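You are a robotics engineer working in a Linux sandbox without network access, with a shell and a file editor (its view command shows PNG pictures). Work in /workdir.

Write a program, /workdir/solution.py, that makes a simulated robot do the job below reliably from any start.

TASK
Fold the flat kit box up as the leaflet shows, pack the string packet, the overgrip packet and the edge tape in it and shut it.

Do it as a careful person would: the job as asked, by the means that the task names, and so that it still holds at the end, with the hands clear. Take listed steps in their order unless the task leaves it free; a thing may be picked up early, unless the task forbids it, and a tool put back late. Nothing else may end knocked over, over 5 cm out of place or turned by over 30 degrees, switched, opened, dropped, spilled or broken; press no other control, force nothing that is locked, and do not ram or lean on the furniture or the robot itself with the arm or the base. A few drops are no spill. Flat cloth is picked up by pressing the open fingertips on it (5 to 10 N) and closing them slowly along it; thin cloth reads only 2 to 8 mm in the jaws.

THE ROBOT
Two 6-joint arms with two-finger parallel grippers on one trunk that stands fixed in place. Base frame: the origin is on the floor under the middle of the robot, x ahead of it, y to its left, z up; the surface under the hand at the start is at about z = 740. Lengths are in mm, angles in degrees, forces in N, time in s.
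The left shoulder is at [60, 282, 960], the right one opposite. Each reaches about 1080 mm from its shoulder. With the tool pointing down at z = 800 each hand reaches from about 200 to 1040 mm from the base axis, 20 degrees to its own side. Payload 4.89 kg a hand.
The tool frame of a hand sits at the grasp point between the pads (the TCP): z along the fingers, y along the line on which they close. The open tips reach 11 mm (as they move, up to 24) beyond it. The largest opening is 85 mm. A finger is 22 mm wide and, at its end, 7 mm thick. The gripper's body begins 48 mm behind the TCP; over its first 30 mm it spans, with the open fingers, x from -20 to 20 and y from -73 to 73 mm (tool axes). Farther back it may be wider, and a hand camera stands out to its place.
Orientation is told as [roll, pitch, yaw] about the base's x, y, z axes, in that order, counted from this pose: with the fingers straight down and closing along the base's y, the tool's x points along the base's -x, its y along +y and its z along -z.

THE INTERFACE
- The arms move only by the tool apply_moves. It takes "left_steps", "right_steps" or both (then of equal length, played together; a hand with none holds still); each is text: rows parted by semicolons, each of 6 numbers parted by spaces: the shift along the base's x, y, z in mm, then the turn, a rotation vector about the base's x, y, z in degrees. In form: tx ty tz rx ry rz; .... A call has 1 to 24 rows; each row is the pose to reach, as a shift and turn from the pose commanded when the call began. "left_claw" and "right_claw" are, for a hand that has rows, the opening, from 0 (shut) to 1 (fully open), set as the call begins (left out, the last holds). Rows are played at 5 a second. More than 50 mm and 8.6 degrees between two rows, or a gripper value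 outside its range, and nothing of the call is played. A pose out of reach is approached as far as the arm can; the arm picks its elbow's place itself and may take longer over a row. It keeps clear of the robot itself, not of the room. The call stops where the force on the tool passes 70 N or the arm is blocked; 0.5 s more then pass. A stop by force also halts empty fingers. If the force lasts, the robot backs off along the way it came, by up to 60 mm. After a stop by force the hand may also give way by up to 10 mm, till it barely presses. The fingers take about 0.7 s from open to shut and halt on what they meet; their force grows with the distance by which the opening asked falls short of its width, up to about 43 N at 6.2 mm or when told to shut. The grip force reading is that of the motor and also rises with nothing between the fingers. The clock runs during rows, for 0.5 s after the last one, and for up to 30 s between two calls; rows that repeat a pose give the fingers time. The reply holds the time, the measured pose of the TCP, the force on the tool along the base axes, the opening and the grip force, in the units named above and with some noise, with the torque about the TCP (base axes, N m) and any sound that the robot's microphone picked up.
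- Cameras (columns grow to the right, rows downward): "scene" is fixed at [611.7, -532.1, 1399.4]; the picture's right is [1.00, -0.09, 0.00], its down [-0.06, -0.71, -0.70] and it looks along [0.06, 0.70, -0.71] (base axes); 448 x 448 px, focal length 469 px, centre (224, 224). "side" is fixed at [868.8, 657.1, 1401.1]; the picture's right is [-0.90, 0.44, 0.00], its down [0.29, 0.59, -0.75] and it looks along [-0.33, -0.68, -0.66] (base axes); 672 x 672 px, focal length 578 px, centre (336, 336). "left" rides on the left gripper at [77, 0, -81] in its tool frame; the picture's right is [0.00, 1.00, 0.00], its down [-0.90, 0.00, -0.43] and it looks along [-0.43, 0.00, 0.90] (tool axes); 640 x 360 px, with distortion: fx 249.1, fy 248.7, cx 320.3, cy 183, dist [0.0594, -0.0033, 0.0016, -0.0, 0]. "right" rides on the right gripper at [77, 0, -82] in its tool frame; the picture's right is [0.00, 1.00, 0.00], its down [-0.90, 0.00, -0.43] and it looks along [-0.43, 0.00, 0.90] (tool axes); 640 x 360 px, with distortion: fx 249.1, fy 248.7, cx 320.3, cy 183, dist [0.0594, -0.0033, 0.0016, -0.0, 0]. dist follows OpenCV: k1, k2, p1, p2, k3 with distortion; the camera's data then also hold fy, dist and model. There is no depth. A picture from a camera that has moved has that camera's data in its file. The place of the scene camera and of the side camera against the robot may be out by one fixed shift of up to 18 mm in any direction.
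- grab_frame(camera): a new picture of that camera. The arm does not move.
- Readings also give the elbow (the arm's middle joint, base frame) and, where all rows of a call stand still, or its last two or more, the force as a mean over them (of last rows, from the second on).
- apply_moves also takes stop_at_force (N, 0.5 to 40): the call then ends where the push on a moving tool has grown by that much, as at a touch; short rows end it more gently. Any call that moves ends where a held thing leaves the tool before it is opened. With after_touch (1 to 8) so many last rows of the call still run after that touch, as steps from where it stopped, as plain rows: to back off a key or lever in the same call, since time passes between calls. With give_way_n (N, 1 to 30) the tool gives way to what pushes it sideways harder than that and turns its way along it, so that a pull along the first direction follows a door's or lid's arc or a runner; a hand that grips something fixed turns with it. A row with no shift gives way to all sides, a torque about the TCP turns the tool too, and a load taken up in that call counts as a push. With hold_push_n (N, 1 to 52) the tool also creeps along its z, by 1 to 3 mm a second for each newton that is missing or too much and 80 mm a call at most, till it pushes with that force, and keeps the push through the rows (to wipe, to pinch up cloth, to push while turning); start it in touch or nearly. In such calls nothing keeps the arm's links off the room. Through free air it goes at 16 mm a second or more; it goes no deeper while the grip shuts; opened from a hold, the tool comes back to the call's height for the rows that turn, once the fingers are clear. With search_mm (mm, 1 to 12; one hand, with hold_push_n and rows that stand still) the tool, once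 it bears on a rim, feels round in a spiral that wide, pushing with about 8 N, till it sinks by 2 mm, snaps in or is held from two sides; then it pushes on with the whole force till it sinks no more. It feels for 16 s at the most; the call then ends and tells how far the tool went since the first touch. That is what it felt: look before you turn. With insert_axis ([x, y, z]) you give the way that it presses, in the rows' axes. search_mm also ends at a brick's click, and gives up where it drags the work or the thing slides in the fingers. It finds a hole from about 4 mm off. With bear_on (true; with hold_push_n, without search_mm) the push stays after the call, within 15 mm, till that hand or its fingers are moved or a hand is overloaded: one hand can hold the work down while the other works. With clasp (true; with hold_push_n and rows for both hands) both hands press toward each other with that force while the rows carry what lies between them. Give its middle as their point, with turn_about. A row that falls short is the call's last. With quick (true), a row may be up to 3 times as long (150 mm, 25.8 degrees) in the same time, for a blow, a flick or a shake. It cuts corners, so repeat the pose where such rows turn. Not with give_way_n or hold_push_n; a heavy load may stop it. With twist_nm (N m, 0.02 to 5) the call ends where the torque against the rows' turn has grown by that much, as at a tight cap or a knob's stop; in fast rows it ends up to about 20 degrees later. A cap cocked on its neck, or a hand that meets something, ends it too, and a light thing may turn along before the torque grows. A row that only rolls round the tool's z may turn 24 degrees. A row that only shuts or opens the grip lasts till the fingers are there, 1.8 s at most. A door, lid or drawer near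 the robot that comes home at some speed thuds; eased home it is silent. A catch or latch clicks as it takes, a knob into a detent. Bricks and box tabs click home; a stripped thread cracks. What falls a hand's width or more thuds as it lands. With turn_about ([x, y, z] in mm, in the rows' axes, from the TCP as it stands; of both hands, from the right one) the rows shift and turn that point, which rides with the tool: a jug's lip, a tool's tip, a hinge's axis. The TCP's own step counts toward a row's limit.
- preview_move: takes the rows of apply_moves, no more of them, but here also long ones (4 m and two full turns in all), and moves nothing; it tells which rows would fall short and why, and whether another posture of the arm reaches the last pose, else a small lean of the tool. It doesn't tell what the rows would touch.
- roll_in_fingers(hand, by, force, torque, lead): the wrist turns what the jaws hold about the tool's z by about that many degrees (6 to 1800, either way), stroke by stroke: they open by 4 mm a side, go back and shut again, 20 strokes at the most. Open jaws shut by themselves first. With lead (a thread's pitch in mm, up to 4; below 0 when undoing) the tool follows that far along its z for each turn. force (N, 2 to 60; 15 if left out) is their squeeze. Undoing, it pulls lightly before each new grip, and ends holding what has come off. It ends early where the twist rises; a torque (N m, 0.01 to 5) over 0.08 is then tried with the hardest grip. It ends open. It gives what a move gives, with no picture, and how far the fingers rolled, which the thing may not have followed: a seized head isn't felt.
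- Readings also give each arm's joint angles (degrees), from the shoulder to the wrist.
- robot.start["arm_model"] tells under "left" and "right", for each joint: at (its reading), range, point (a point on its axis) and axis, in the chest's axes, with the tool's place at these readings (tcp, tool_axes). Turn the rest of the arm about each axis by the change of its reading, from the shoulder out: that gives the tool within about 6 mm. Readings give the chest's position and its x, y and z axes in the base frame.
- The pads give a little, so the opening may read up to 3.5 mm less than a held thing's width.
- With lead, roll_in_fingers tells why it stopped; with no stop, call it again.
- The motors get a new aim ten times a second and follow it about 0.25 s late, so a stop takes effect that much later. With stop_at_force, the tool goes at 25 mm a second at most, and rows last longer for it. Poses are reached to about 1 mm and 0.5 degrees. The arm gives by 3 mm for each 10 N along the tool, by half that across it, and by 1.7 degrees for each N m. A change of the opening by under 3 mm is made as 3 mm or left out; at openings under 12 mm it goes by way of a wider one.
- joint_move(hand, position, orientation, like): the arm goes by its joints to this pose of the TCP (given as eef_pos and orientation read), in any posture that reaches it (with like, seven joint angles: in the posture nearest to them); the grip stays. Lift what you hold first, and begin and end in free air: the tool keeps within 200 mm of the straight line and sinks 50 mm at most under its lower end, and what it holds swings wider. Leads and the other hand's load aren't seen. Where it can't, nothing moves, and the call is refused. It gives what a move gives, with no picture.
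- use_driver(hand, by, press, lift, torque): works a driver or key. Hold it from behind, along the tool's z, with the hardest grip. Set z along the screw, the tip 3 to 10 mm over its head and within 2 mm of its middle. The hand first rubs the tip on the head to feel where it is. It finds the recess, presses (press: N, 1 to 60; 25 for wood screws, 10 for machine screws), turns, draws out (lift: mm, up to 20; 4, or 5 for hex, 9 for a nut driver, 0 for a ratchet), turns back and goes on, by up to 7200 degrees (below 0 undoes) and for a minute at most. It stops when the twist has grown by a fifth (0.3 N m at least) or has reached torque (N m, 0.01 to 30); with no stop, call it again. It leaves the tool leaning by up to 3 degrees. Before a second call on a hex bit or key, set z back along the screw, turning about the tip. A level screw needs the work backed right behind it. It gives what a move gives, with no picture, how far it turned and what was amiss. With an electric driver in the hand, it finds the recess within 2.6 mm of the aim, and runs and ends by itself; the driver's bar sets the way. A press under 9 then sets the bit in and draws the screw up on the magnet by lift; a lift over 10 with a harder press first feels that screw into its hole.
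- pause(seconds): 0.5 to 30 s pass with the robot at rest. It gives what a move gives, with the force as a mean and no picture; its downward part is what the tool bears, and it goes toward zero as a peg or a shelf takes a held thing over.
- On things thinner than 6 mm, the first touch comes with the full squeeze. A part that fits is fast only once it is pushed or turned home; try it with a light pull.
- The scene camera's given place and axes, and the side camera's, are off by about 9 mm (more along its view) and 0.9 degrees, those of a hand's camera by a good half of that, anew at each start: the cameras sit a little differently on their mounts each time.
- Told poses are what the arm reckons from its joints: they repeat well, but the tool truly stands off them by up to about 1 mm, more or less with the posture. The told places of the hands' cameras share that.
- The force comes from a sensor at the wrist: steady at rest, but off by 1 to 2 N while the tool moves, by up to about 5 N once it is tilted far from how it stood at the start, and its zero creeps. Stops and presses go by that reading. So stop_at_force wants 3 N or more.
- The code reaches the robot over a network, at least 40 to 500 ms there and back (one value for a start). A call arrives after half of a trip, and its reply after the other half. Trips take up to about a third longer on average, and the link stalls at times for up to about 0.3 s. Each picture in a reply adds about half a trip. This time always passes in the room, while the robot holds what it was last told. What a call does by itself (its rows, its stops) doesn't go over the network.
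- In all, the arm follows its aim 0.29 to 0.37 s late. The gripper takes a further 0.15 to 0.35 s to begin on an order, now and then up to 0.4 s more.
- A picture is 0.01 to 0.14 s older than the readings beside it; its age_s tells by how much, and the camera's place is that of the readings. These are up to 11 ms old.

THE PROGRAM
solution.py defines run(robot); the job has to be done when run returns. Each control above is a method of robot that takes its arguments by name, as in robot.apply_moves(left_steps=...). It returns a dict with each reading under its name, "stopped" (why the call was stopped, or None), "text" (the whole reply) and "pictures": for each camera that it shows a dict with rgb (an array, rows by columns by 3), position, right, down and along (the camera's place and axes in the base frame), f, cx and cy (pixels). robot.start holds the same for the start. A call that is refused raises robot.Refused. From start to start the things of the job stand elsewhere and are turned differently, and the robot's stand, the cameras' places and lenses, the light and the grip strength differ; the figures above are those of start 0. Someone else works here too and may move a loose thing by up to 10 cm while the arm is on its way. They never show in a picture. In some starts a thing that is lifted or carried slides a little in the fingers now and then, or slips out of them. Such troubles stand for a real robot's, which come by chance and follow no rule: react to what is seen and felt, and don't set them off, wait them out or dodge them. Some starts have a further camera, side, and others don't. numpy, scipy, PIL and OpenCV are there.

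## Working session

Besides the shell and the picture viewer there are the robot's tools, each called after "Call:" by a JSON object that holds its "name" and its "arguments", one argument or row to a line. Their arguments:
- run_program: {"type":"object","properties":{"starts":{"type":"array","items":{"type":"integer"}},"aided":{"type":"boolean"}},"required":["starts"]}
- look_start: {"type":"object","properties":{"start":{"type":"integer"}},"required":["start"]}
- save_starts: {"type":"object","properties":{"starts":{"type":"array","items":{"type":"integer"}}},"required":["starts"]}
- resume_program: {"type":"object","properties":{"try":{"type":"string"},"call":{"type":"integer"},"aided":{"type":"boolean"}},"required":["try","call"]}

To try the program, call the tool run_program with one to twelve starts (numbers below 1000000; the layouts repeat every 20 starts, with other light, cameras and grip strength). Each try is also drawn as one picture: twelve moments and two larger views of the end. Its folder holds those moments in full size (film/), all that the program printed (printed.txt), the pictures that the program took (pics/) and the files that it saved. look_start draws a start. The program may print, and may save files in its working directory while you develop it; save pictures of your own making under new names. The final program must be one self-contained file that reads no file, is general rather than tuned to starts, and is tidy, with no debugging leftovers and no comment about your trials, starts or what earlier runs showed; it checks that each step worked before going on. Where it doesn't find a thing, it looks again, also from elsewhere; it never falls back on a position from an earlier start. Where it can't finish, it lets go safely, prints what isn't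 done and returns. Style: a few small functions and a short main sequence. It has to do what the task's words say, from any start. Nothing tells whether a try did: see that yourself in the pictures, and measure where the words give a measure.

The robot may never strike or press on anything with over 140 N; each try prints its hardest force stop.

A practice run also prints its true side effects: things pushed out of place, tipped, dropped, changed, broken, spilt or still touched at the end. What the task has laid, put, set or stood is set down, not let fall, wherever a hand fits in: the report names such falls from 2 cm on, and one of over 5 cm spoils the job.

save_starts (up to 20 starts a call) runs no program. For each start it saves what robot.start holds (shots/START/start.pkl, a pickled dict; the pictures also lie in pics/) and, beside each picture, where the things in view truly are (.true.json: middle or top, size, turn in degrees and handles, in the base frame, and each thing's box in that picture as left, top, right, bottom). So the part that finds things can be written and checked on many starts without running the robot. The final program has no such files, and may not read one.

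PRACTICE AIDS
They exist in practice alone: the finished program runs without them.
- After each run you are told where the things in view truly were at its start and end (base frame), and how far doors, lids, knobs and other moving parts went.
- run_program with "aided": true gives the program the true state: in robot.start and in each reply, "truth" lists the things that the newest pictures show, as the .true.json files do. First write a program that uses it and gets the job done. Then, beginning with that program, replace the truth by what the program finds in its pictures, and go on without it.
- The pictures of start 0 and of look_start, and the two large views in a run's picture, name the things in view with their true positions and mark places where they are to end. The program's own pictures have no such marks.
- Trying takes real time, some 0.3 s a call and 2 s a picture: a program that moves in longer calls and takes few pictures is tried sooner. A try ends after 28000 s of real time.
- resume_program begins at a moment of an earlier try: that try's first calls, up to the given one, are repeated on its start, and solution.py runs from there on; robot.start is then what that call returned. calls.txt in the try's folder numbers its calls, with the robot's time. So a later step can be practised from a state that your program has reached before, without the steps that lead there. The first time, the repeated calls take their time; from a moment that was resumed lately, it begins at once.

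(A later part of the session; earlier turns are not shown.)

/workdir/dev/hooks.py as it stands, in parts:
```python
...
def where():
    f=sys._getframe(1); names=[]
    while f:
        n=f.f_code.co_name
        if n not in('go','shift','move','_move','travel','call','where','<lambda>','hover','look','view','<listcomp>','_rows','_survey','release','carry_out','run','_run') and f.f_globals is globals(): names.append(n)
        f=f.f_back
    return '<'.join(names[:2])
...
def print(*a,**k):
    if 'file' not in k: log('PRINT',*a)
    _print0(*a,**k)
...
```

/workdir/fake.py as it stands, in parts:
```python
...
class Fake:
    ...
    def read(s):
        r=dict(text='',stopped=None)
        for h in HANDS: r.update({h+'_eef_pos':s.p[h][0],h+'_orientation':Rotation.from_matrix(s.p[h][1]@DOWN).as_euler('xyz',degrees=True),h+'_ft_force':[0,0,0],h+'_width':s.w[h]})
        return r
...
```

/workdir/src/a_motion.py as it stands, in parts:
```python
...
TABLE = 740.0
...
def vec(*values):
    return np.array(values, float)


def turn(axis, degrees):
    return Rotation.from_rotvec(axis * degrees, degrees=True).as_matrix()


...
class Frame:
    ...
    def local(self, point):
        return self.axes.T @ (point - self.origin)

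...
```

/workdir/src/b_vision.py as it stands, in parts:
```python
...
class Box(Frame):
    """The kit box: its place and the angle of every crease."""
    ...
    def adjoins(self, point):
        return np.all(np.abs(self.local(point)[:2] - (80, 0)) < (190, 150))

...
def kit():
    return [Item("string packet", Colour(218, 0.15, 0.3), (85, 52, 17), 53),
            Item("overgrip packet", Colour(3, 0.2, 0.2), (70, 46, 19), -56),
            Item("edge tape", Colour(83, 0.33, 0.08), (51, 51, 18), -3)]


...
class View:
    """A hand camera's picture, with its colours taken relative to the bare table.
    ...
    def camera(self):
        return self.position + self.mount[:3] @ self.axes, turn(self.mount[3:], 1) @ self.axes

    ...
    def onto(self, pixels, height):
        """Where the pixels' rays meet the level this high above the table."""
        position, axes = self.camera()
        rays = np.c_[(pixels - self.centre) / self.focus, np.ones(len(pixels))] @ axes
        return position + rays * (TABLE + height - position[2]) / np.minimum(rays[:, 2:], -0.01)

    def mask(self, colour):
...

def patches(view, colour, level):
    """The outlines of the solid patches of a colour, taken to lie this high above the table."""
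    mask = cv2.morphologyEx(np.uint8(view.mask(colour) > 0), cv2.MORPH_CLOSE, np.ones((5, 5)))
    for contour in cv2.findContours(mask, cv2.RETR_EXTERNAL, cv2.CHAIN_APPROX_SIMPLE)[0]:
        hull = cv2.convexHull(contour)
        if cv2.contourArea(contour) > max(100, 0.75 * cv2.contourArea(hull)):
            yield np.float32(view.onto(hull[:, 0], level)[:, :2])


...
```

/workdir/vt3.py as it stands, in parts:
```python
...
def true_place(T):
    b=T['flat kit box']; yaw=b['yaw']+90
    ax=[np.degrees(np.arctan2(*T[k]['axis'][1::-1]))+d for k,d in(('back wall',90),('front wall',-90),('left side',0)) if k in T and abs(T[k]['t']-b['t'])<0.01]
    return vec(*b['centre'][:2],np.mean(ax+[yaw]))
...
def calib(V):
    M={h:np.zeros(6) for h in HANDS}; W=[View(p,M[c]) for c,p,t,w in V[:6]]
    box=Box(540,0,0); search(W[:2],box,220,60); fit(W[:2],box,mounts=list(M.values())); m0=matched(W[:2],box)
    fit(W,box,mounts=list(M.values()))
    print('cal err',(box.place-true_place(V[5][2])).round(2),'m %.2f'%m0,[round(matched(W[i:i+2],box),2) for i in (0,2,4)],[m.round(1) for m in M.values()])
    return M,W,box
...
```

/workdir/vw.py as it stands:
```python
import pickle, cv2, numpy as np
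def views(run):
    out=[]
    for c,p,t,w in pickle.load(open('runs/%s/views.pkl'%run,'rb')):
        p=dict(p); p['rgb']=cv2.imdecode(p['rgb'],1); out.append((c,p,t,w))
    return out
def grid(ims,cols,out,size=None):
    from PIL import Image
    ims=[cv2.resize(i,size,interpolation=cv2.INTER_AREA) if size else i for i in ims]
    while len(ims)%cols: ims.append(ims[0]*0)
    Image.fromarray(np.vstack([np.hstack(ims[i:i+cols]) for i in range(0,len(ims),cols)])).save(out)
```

```bash
cd /workdir && cat dev/hooks.py dev/res.py dev/r2.py dev/vary.py vt6.py
```

```text
# ================= development hooks =================
import sys, json, pickle
_log=open('log.txt','w')
def log(*a): print(*a,file=_log,flush=True)
SH={'left side':'LS','right side':'RS','left front ear':'LFE','right front ear':'RFE','left back ear':'LBE','right back ear':'RBE','front wall':'FW','wall top':'WT','inner wall':'IW','back wall':'BW','lid':'LID','left lid wing':'LW','right lid wing':'RW','lid flap':'FL'}
DEV=dict(truth={},prev={},job=None,rows=[],views=[])
class Spy:
    def __init__(s,robot): s.r=robot; s.Refused=robot.Refused; s.start=robot.start; s.note(robot.start)
    def __getattr__(s,k):
        def call(**kw):
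            r=getattr(s.r,k)(**kw); s.note(r)
            if k=='grab_frame': DEV['views'].append((kw['camera'],r['pictures'][kw['camera']],{n:dict(t) for n,t in DEV['truth'].items()},where()))
            pre=r.get('text','').split('time_s')[0].strip()
            if k=='apply_moves' and pre and not (r['stopped'] and 'stop_at_force' in kw) and 'hold_push_n' not in kw: log('   NOTE',pre[:230].replace('\n',' '))
            if 'heard' in r.get('text',''): log('   HEARD',r['text'].split('heard')[1][:40].split('\n')[0])
            return r
        return call
    def note(s,r):
        DEV['fresh']=set()
        for t in r.get('truth') or []:
            n=t['name'].replace('flat kit box ',''); DEV['truth'][n]=dict(t,t=r.get('time_s',DEV.get('t',0))); DEV['fresh'].add(n)
        DEV['t']=r.get('time_s',DEV.get('t',0))
def where():
    f=sys._getframe(1); names=[]
    while f:
        n=f.f_code.co_name
        if n not in('go','shift','move','_move','travel','call','where','<lambda>','hover','look','view','<listcomp>','_rows','_survey','release','carry_out','run','_run') and f.f_globals is globals(): names.append(n)
        f=f.f_back
    return '<'.join(names[:2])
def true_place():
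    T=DEV['truth']; b=T['flat kit box']; yaw=b['yaw']+90
    ax=[np.degrees(np.arctan2(*T[k]['axis'][1::-1]))+d for k,d in(('back wall',90),('front wall',-90),('left side',0)) if k in T and abs(T[k]['t']-b['t'])<0.01]
    return vec(*b['centre'][:2],np.mean(ax+[yaw]))
_move0=Arms.move; _rows0=Arms.rows
def _rows(s,paths,step):
    rows=_rows0(s,paths,step); job=DEV['job']
    if job is not None and getattr(job,'box',None) is not None: DEV['rows'].append((where(),job.box.place.copy(),rows,dict(s.aim),{h:s.jaws(h) for h in HANDS}))
    return rows
def _move(s,paths,*a,**kw):
    try: return _move0(s,paths,*a,**kw)
    finally:
        job=DEV['job']; box=getattr(job,'box',None) or Frame(0,0,0); f=lambda v:'('+' '.join('%.1f'%x for x in v)+')'
        txt=' '.join('%s%s F%s w%.0f'%(h[0],f(box.local(s.pose(h)[0]+tip_reach(s.jaws(h))*s.pose(h)[1][:,2])),f(box.axes.T@s.force(h)),s.jaws(h)) for h in paths)
        T,P=DEV['truth'],DEV['prev']; ch=[]
        for k,v in SH.items():
            if k in DEV['fresh'] and abs(T[k]['now']-P.get(k,0))>1.4: P[k]=T[k]['now']; ch.append('%s=%.0f'%(v,P[k]))
        if 'flat kit box' in DEV['fresh']:
            p=true_place()
            if np.abs(p-P.get('box',0)).max()>1.4: P['box']=p; ch.append('box'+f(p))
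        for k in ('string packet','overgrip packet','edge tape'):
            if k in DEV['fresh']:
                p=vec(*T[k]['centre'])
                if np.abs(p-P.get(k,0)).max()>2.5: P[k]=p; ch.append(k[:3]+f(box.local(p))+'y%.0f'%(T[k]['yaw']+90-box.place[2]))
        log('%s t%.0f %s | %s'%(where(),s.reading['time_s'],txt,' '.join(ch)))
Arms.move=_move; Arms.rows=_rows
TN={'left wing':'left lid wing','right wing':'right lid wing','flap':'lid flap'}
_survey0=Job.survey; _carry0=carry_out; _spot0=spot; _print0=print
def _survey(s,goal):
    try: _survey0(s,goal)
    finally:
        T=DEV['truth']; d=s.box.place-true_place()
        log('SURVEY t%.0f'%DEV['t'],s.box.place.round(1),'err',(s.box.axes[:2,:2].T@d[:2]).round(1),d[2].round(1),'m %.2f'%matched(s.views,s.box),' '.join('%s=%.0f/%.0f'%(SH[TN.get(c,c)],s.box.angles[c],T.get(TN.get(c,c),{'now':-99})['now']) for c in {**s.box.loose(),**goal}))
Job.survey=_survey
def carry_out(job,step): log('=====',step.action.__name__,getattr(step.subject,'name',step.subject)); _carry0(job,step)
def spot(views,item,floor=0,slack=7):
    r=_spot0(views,item,floor,slack); t=DEV['truth'].get(item.name)
    log('   SPOT',item.name[:3],slack,r,*(((item.place[:2]-t['centre'][:2]).round(1),'%.1f'%((item.place[2]-t['yaw'])%180-90),'z',t['centre'][2],'local',DEV['job'].box.local(item.origin)[:2].round(1)) if r and t else ()))
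    return r
def print(*a,**k):
    if 'file' not in k: log('PRINT',*a)
    _print0(*a,**k)
_init0=Job.__init__
def _init(s,*a): DEV['job']=s; _init0(s,*a)
Job.__init__=_init
_run=run
def run(robot):
    try: _run(Spy(robot))
    finally:
        pickle.dump(DEV['rows'],open('rows.pkl','wb'))
        pickle.dump([(c,{k:(cv2.imencode('.png',v)[1] if k=='rgb' else v) for k,v in p.items()},t,w) for c,p,t,w in DEV['views']],open('views.pkl','wb'))

# ---- resume harness: box folded, back wall raised
def resumed(robot):
    job=Job(robot); job.mounts={'left': vec(-4.05, 1.25, -3.67, -0.11, -0.1, 0.19), 'right': vec(-3.35, -2.64, -3.83, -0.12, -0.15, -0.34)}
    job.box=Box(520.7,113.8,-8.7); steps=plan(Box(560,107,-9))
    for s in steps[:10]: job.box.angles.update(s.goal)
    job.survey({}); return job,steps[10:]
def state(job,item):
    t=DEV['truth'].get(item.name); return '%s at %s yaw %.0f'%(item.name[:3],job.box.local(vec(*t['centre'])).round(),t['yaw']+90-job.box.place[2])
def drop_case(job,step,u,v,yaw=0):
    item=step.subject; log('##### CASE',item.name,u,v,yaw); arms=job.arms
    hand=find_item(job,item); take(job,hand,item); att=turn(Z,-SIGN[hand]*90*item.round+yaw)
    here=job.box.local(item.origin); arms.go(hand,job.box.pose(vec(8,np.clip(here[1],-180,180),CARRY),att,item.width),job.box.pose(vec(8,v,CARRY),att,item.width),job.box.pose(vec(u,v,CARRY),att,item.width),step=25,rest=2)
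    arms.carrier=None; arms.shift(hand,0*Z,jaws=item.width+10,rest=3); job.let_go(); job.survey({})
    a=state(job,item); t0=DEV['t']
    try: carry_out(job,step); ok='OK'
    except Failed as e: ok='FAILED %s'%e
    log('RESULT',u,v,yaw,'|',a,'->',state(job,item),ok,'%.0fs'%(DEV['t']-t0))
    return ok=='OK'
def _run(robot):
    job,steps=resumed(robot)
    for step,cases in zip(steps,([(8,135),(8,112),(8,100,15),(8,90),(8,76),(8,53)],[(8,-112,-20),(8,-100),(8,-92),(8,-80,15)],[(8,-112),(8,-100),(8,-85),(8,-56),(8,-30)])):
        for c in cases:
            if not drop_case(job,step,*c): return
    carry_out(job,steps[3])

# ---- variation by layout
LAYS=[(560,107),(503,5),(549,42),(561,51),(487,47),(592,7),(579,-44),(460,48),(584,48),(551,-51),(470,-58),(608,103),(488,-50),(635,53),(485,-4),(451,-58),(593,-102),(555,56),(536,-53),(549,-3)]
_plan0=plan
def plan(box):
    DEV['lay']=int(np.argmin([np.hypot(*(box.place[:2]-l)) for l in LAYS])); log('LAYOUT',DEV['lay']); return _plan0(box)
_run1=_run
def _run(robot):
    _run1(robot)
    robot.pause(seconds=20); robot.grab_frame(camera='left'); T=DEV['truth']
    log('END',' '.join('%s=%.1f'%(SH[k],T[k]['now']) for k in ('back wall','lid','lid flap','left lid wing','right lid wing','front wall','wall top','left side','right side')))
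from vt3 import *
for run in sys.argv[1:]:
    V=views(run)
    if run[:3] in('032','033','034'): M,W,box=calib(V); V=V[32:]
    else: M={'left': vec(-4.05, 1.25, -3.67, -0.11, -0.1, 0.19), 'right': vec(-3.35, -2.64, -3.83, -0.12, -0.15, -0.34)}
    S=[v for v in V if 'survey' in v[3]]
    for it in kit():
        out=[]
        for a,b in zip(S[::2],S[1::2]):
            T=b[2]; box=Box(*true_place(T)); t=T.get(it.name)
            if t is None or T['lid']['now']>50: continue
            lv=glimpse([View(p,M[c]) for c,p,_,_ in (a,b)],it,box); tl=box.local(vec(*t['centre']))
            if lv or abs(tl[1])<160: out.append('v%.0f,z%.0f:L%d'%(tl[1],tl[2],lv)+('(%.0f,%.0f)'%tuple((box.local(it.origin)-tl)[:2]) if lv else ''))
        if out: print(' ',it.name[:3],' '.join(out))
```

```bash
cd /workdir && python3 - <<'E'
import re
s=open('src/b_vision.py').read()
i=s.index('def patches(view')
s=s[:i]+'''def patches(view, colour):
    """The outlines of the solid patches of a colour, in pixels."""
    mask = cv2.morphologyEx(np.uint8(view.mask(colour) > 0), cv2.MORPH_CLOSE, np.ones((5, 5)))
    for contour in cv2.findContours(mask, cv2.RETR_EXTERNAL, cv2.CHAIN_APPROX_SIMPLE)[0]:
        hull = cv2.convexHull(contour)
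        if cv2.contourArea(contour) > max(100, 0.75 * cv2.contourArea(hull)):
            yield hull[:, 0]


def spot(views, item, floor=0):
    """Set the item on a patch of its colour that has its size; False if there is none.

    A patch may take in side faces that look at the camera, so its far edges place the item.
    """
    size, found = vec(item.length, item.width), []
    for view in views:
        eye = view.camera()[0] - TABLE * Z
        for patch in patches(view, item.colour):
            outline = view.onto(patch, floor + item.height)
            _, sides, angle = cv2.minAreaRect(outline)
            if cv2.contourArea(outline) < (0.7 if item.round else 0.85) * sides[0] * sides[1]:
                continue
            for yaw in (angle, angle + 90):
                axes = turn(Z, yaw)[:2, :2]
                spread = (outline - eye[:2]) @ axes
                low, high = spread.min(axis=0), spread.max(axis=0)
                flank = item.height * np.maximum(low, -high).clip(0) / eye[2]
                misfit = np.maximum(size - (high - low), high - low - size - flank - 2).max()
                middle = np.where(low > 0, high - size / 2, np.where(high < 0, low + size / 2, (low + high) / 2))
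                if misfit < 7:
                    found.append((max(misfit, 0) + np.linalg.norm(middle) / 50, *(eye[:2] + axes @ middle), yaw))
    if found:
        item.place = vec(*min(found)[1:])
    return bool(found)


def glimpse(views, item, box):
    """Set the item roughly on its colour in or against the box, however it has come to rest.

    Returns the height at which the views agree on its place, or 0 if it is not there.
    """
    def middle(view, patch, level):
        return vec(*cv2.minAreaRect(view.onto(patch, level))[0], TABLE)

    seen = []
    for view in views:
        near = [patch for patch in patches(view, item.colour) if box.adjoins(middle(view, patch, item.height))
                and cv2.contourArea(view.onto(patch, item.height)) > 400]
        if near:
            seen.append((view, max(near, key=cv2.contourArea)))
    if not seen:
        return 0
    middles = {level: [middle(view, patch, level) for view, patch in seen] for level in range(10, 50, 3)}
    level = min(middles, key=lambda level: np.std(middles[level], axis=0).sum() + abs(level - item.height) / 100)
    item.place = vec(*np.mean(middles[level], axis=0)[:2], box.place[2])
    return level
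'''
s=s.replace('''        return position + rays * (TABLE + height - position[2]) / np.minimum(rays[:, 2:], -0.01)
''','''        points = position + rays * (TABLE + height - position[2]) / np.minimum(rays[:, 2:], -0.01)
        return np.float32(points[:, :2])
''')
open('src/b_vision.py','w').write(s)
E
grep -n "onto" src/*.py vt*.py vw.py fake.py; head -20 vt3.py; ls runs | tail -25; python3 vt6.py 035_start40 034_start50 034_start40 033_start21 033_start23 033_start27 033_start36
```

```text
src/b_vision.py:120:    def onto(self, pixels, height):
src/b_vision.py:257:    for contour in cv2.findContours(mask, cv2.RETR_EXTERNAL, cv2.CHAIN_APPROX_SIMPLE)[0]:
src/b_vision.py:258:        hull = cv2.convexHull(contour)
src/b_vision.py:259:        if cv2.contourArea(contour) > max(100, 0.75 * cv2.contourArea(hull)):
src/b_vision.py:272:            outline = view.onto(patch, floor + item.height)
src/b_vision.py:274:            if cv2.contourArea(outline) < (0.7 if item.round else 0.85) * sides[0] * sides[1]:
src/b_vision.py:296:        return vec(*cv2.minAreaRect(view.onto(patch, level))[0], TABLE)
src/b_vision.py:301:                and cv2.contourArea(view.onto(patch, item.height)) > 400]
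src/b_vision.py:303:            seen.append((view, max(near, key=cv2.contourArea)))
src/c_steps.py:242:    """Slide the box onto the room that the front strip has left, to have the flap within reach."""
from vw import *
import time,sys
exec(''.join(open('src/%s.py'%f).read() for f in ('a_motion','b_vision','c_steps','d_job')))
def true_place(T):
    b=T['flat kit box']; yaw=b['yaw']+90
    ax=[np.degrees(np.arctan2(*T[k]['axis'][1::-1]))+d for k,d in(('back wall',90),('front wall',-90),('left side',0)) if k in T and abs(T[k]['t']-b['t'])<0.01]
    return vec(*b['centre'][:2],np.mean(ax+[yaw]))
TN={'left wing':'left lid wing','right wing':'right lid wing','flap':'lid flap'}
def calib(V):
    M={h:np.zeros(6) for h in HANDS}; W=[View(p,M[c]) for c,p,t,w in V[:6]]
    box=Box(540,0,0); search(W[:2],box,220,60); fit(W[:2],box,mounts=list(M.values())); m0=matched(W[:2],box)
    fit(W,box,mounts=list(M.values()))
    print('cal err',(box.place-true_place(V[5][2])).round(2),'m %.2f'%m0,[round(matched(W[i:i+2],box),2) for i in (0,2,4)],[m.round(1) for m in M.values()])
    return M,W,box
def overlay(v,*things):
    im=cv2.resize(v.rgb.astype('uint8'),None,fx=2,fy=2,interpolation=cv2.INTER_CUBIC)
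    for thing in things:
        w,n=silhouette(v,thing)
        for p in w@v.project(thing.world(np.vstack(thing.solids()))): cv2.circle(im,tuple(((p*2+.5)*8).astype(int).tolist()),10,(0,255,0),-1,cv2.LINE_AA,3)
    return im
032_start28
032_start33
032_start34
032_start35
033_start21
033_start23
033_start24
033_start25
033_start27
033_start29
033_start31
033_start32
033_start36
033_start37
033_start38
033_start39
034_start40
034_start42
034_start46
034_start48
034_start50
034_start53
034_start54
034_start55
035_start40
  str v136,z8:L16(-1,-0) v53,z11:L16(-1,-1) v53,z11:L16(-1,-2) v156,z8:L0 v53,z11:L16(-1,-1) v43,z11:L16(-1,-2) v42,z11:L16(-1,-2) v53,z11:L16(-1,-1) v71,z28:L31(-4,2) v72,z27:L31(-4,1) v73,z29:L31(-4,2) v73,z29:L31(-4,2) v73,z29:L31(-4,3) v56,z29:L40(-5,-8) v56,z29:L40(-4,-7) v56,z29:L40(-3,-6) v56,z29:L40(-4,-6) v55,z29:L40(-4,-7)
cal err [-0.91 -0.08 -0.64] m 0.73 [0.73, 0.64, 0.99] [array([ 1.7,  1.7, 11.4, -0.6,  0.5, -0.4]), array([ 1.5, -0.2,  7.2,  0. ,  0.6, -0.2])]
  str v51,z11:L16(-2,-3) v51,z11:L19(-1,-2) v51,z11:L16(-1,-3) v51,z11:L19(-1,-4) v51,z11:L19(-1,-3) v51,z11:L19(-1,-2) v51,z11:L16(-1,-3)
  ove v-56,z12:L19(-2,-3) v-56,z12:L19(-2,1) v-56,z12:L22(-1,-1) v-56,z12:L22(-1,0) v-56,z12:L22(-1,0) v-56,z12:L22(-1,-1)
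  edg v-125,z9:L0 v-4,z12:L49(85,-55) v-4,z12:L19(-2,-0) v-4,z12:L22(-1,0) v-4,z12:L22(-1,-2)
cal err [-0.45  0.61 -0.11] m 0.92 [0.92, 0.67, 0.96] [array([-4.1,  1.3, -3.7, -0.1, -0.1,  0.2]), array([-3.4, -2.6, -3.8, -0.1, -0.1, -0.3])]
  str v53,z11:L16(-1,-2) v53,z11:L16(-1,-1) v53,z11:L19(-1,-2)
  ove v-56,z12:L19(-1,2) v-56,z12:L22(0,0)
  edg v-3,z12:L19(-1,-0)
cal err [-0.45 -0.01 -0.21] m 0.89 [0.89, 0.66, 0.94] [array([ 1.7,  3.2,  1.2, -0.4,  0. , -0.4]), array([ 1. ,  1.5,  6.2, -0.5, -0. ,  0.4])]
  str v52,z11:L16(-2,-3) v52,z11:L16(-1,-2) v52,z11:L19(-1,-3)
  ove v-56,z12:L19(-2,-2) v-56,z12:L22(-1,-0)
  edg v-4,z12:L19(-2,-1)
cal err [-1.04 -0.33 -0.12] m 0.93 [0.92, 0.65, 0.96] [array([-7.5, -0.7, -0. , -0.3, -0.1,  0.4]), array([ 2.2,  0.3, 10.5, -0. , -0.3,  0.1])]
  str v151,z8:L0 v54,z11:L16(-0,-2) v55,z11:L19(-0,-2) v55,z11:L19(-0,-3)
  ove v-54,z12:L19(-1,1) v-54,z12:L22(-1,-0)
  edg v-2,z12:L19(-0,0)
cal err [-0.12 -0.64 -0.33] m 0.70 [0.7, 0.64, 0.96] [array([-3. ,  4.3, -3.1,  0.2, -0. , -0.6]), array([ 2.8,  2.6, -1.5, -0.4, -0.4, -0. ])]
  str v53,z11:L16(-1,-3) v53,z11:L16(-1,-2) v53,z11:L19(-1,-3)
  ove v-56,z12:L19(-1,2) v-56,z12:L22(-1,0)
  edg v-4,z12:L19(-2,-1)
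cal err [-2.   -0.26 -0.24] m 0.95 [0.95, 0.62, 0.99] [array([-0.6,  1.1, 15.5,  0.5, -0.1, -0.2]), array([-1.5, -0.6,  3. ,  0.2, -0.1,  0.6])]
  str v54,z11:L16(-2,-2) v54,z11:L19(-1,-0) v54,z11:L19(-1,-1) v54,z11:L19(-1,-2)
  ove v-55,z12:L19(-2,3) v-55,z12:L19(-2,3) v-55,z12:L22(-2,1)
  edg v-3,z12:L19(-1,1)
```

```bash
cd /workdir && cat vw.py && ./sec 034_start50 "pack edge" 175 | head -50
```

```text
import pickle, cv2, numpy as np
def views(run):
    out=[]
    for c,p,t,w in pickle.load(open('runs/%s/views.pkl'%run,'rb')):
        p=dict(p); p['rgb']=cv2.imdecode(p['rgb'],1); out.append((c,p,t,w))
    return out
def grid(ims,cols,out,size=None):
    from PIL import Image
    ims=[cv2.resize(i,size,interpolation=cv2.INTER_AREA) if size else i for i in ims]
    while len(ims)%cols: ims.append(ims[0]*0)
    Image.fromarray(np.vstack([np.hstack(ims[i:i+cols]) for i in range(0,len(ims),cols)])).save(out)
===== pack edge tape
   SPOT edge tape False
surroundings t646 l(-45.0 281.5 243.1) F(-0.1 0.5 0.0) w85 r(204.8 -197.9 243.1) F(-0.6 0.3 -0.1) w85 | 
   SPOT edge tape True [-1.8  0.1] -14.9 z 749.0 local [ 266.5 -189.8]
find_item t651 r(266.4 -190.2 199.7) F(0.1 0.6 -0.5) w85 l(50.2 109.5 189.7) F(-0.1 -0.7 0.4) w85 | 
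find_item t653 r(266.3 -189.3 104.7) F(0.0 0.0 -0.1) w85 | 
   SPOT edge tape True [-0.7  0.7] 50.5 z 749.0 local [ 267.2 -188.6]
take t655 r(267.1 -189.5 71.4) F(0.4 0.1 -0.1) w73 | 
take t659 r(267.3 -189.0 11.4) F(-0.4 0.3 0.0) w73 | edg(208.6 -121.9 9.0)y47
take t662 r(267.3 -189.1 5.3) F(-0.1 0.2 0.3) w46 | 
PRINT Trouble with 'pack the edge tape': the edge tape is not between the fingers
let_go t664 r(267.3 -189.0 7.1) F(-0.1 -0.0 0.1) w56 | 
lift t665 r(267.2 -189.2 27.0) F(0.5 0.5 -1.3) w56 | 
lift t667 r(267.4 -189.1 190.5) F(-0.0 -0.6 -0.5) w56 | 
survey t670 l(50.1 109.9 190.7) F(-0.2 -1.0 0.6) w85 r(49.3 -109.9 190.0) F(-0.3 -1.4 -0.7) w85 | 
SURVEY t670 [435.5 -44.  -27.4] err [-0.8 -1.6] -0.5 m 0.75 
   SPOT edge tape True [-3.3  0. ] 65.4 z 749.0 local [ 205.8 -123.2]
find_item t674 r(206.8 -123.6 199.9) F(-0.1 -0.6 -0.6) w85 l(50.3 110.4 189.7) F(0.2 -0.9 0.3) w85 | 
find_item t676 r(205.2 -122.5 104.2) F(-0.5 -0.1 0.3) w85 | 
   SPOT edge tape True [-0.9  1.6] -75.9 z 749.0 local [ 207.2 -120.7]
take t678 r(207.4 -121.3 72.0) F(0.3 0.4 0.1) w73 | 
take t682 r(208.2 -120.9 11.1) F(0.6 -0.0 -0.9) w73 | BW=26 LID=-1
take t685 r(208.1 -120.9 5.4) F(0.6 -0.1 -0.6) w50 | 
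take t686 r(207.5 -121.1 66.5) F(-0.3 -0.3 -0.5) w50 | edg(207.8 -122.1 70.0)y47
stow t690 r(8.5 -3.3 65.7) F(0.0 -0.4 -0.4) w50 | edg(9.0 -3.2 69.0)y47
stow t693 r(8.4 -3.4 65.7) F(0.3 -0.3 -0.6) w50 | edg(9.1 -3.5 69.0)y47
stow t694 r(8.4 -3.4 65.7) F(0.2 -0.6 -0.8) w50 | 
stow t698 r(8.7 -3.1 8.6) F(-0.2 -0.2 0.9) w50 | edg(9.1 -3.5 12.0)y47
stow t700 r(8.7 -3.1 10.2) F(-0.3 -0.6 0.6) w57 | 
stow t702 r(8.3 -3.6 80.0) F(0.3 -0.1 -1.0) w57 | 
survey t704 l(50.1 109.9 189.7) F(-0.2 -1.0 0.2) w85 r(49.4 -110.1 189.7) F(-1.4 -1.1 -1.0) w85 | 
survey t710 l(49.8 110.0 190.3) F(0.1 -0.8 0.1) w85 r(50.5 -109.9 190.0) F(-0.9 -1.2 -0.5) w85 | 
survey t714 l(49.9 109.7 189.7) F(0.1 -1.0 0.3) w85 r(49.8 -110.3 189.7) F(0.0 -1.8 -0.4) w85 | 
survey t720 l(50.1 110.6 190.1) F(0.0 -0.9 0.3) w85 r(50.0 -109.8 189.7) F(-0.4 -0.7 -1.0) w85 | 
SURVEY t720 [466.6 -95.2 -27.4] err [ 50.3 -32.7] -0.5 m 0.01 
PRINT Giving up: the box is lost from sight. Not done: pack the edge tape; shut the lid.
END BW=26.3 LID=-1.0 FL=64.8 LW=95.7 RW=95.1 FW=89.3 WT=87.6 LS=89.0 RS=89.0
```

```bash
cd /workdir && cat > vt7.py <<'E'
from vt3 import *
V=views('034_start50'); M,W,box=calib(V)
S=[v for v in V[32:] if 'survey' in v[3]]
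it=kit()[2]; ims=[]
for a,b in zip(S[::2],S[1::2]):
    T=b[2]; box=Box(*true_place(T)); t=T[it.name]; tl=box.local(vec(*t['centre']))
    if abs(tl[1])<160 and len(ims)<8:
        for c,p,_,_ in (a,b):
            v=View(p,M[c]); ims+= [v.rgb.astype('uint8'), np.uint8(np.dstack([(v.mask(it.colour)+1)*120]*3))]
            print(c,tl.round(),[(box.local(vec(*cv2.minAreaRect(v.onto(q,18))[0],TABLE)).round()[:2],int(cv2.contourArea(v.onto(q,18)))) for q in patches(v,it.colour)])
grid(ims,2,'/tmp/g.png')
E
python3 vt7.py
```

```text
cal err [-0.91 -0.08 -0.64] m 0.73 [0.73, 0.64, 0.99] [array([ 1.7,  1.7, 11.4, -0.6,  0.5, -0.4]), array([ 1.5, -0.2,  7.2,  0. ,  0.6, -0.2])]
right [ 207. -125.    9.] []
left [ 207. -125.    9.] []
right [11. -4. 12.] [(array([ 199., -128.]), 2483)]
left [11. -4. 12.] [(array([ 9., -6.]), 2233)]
```

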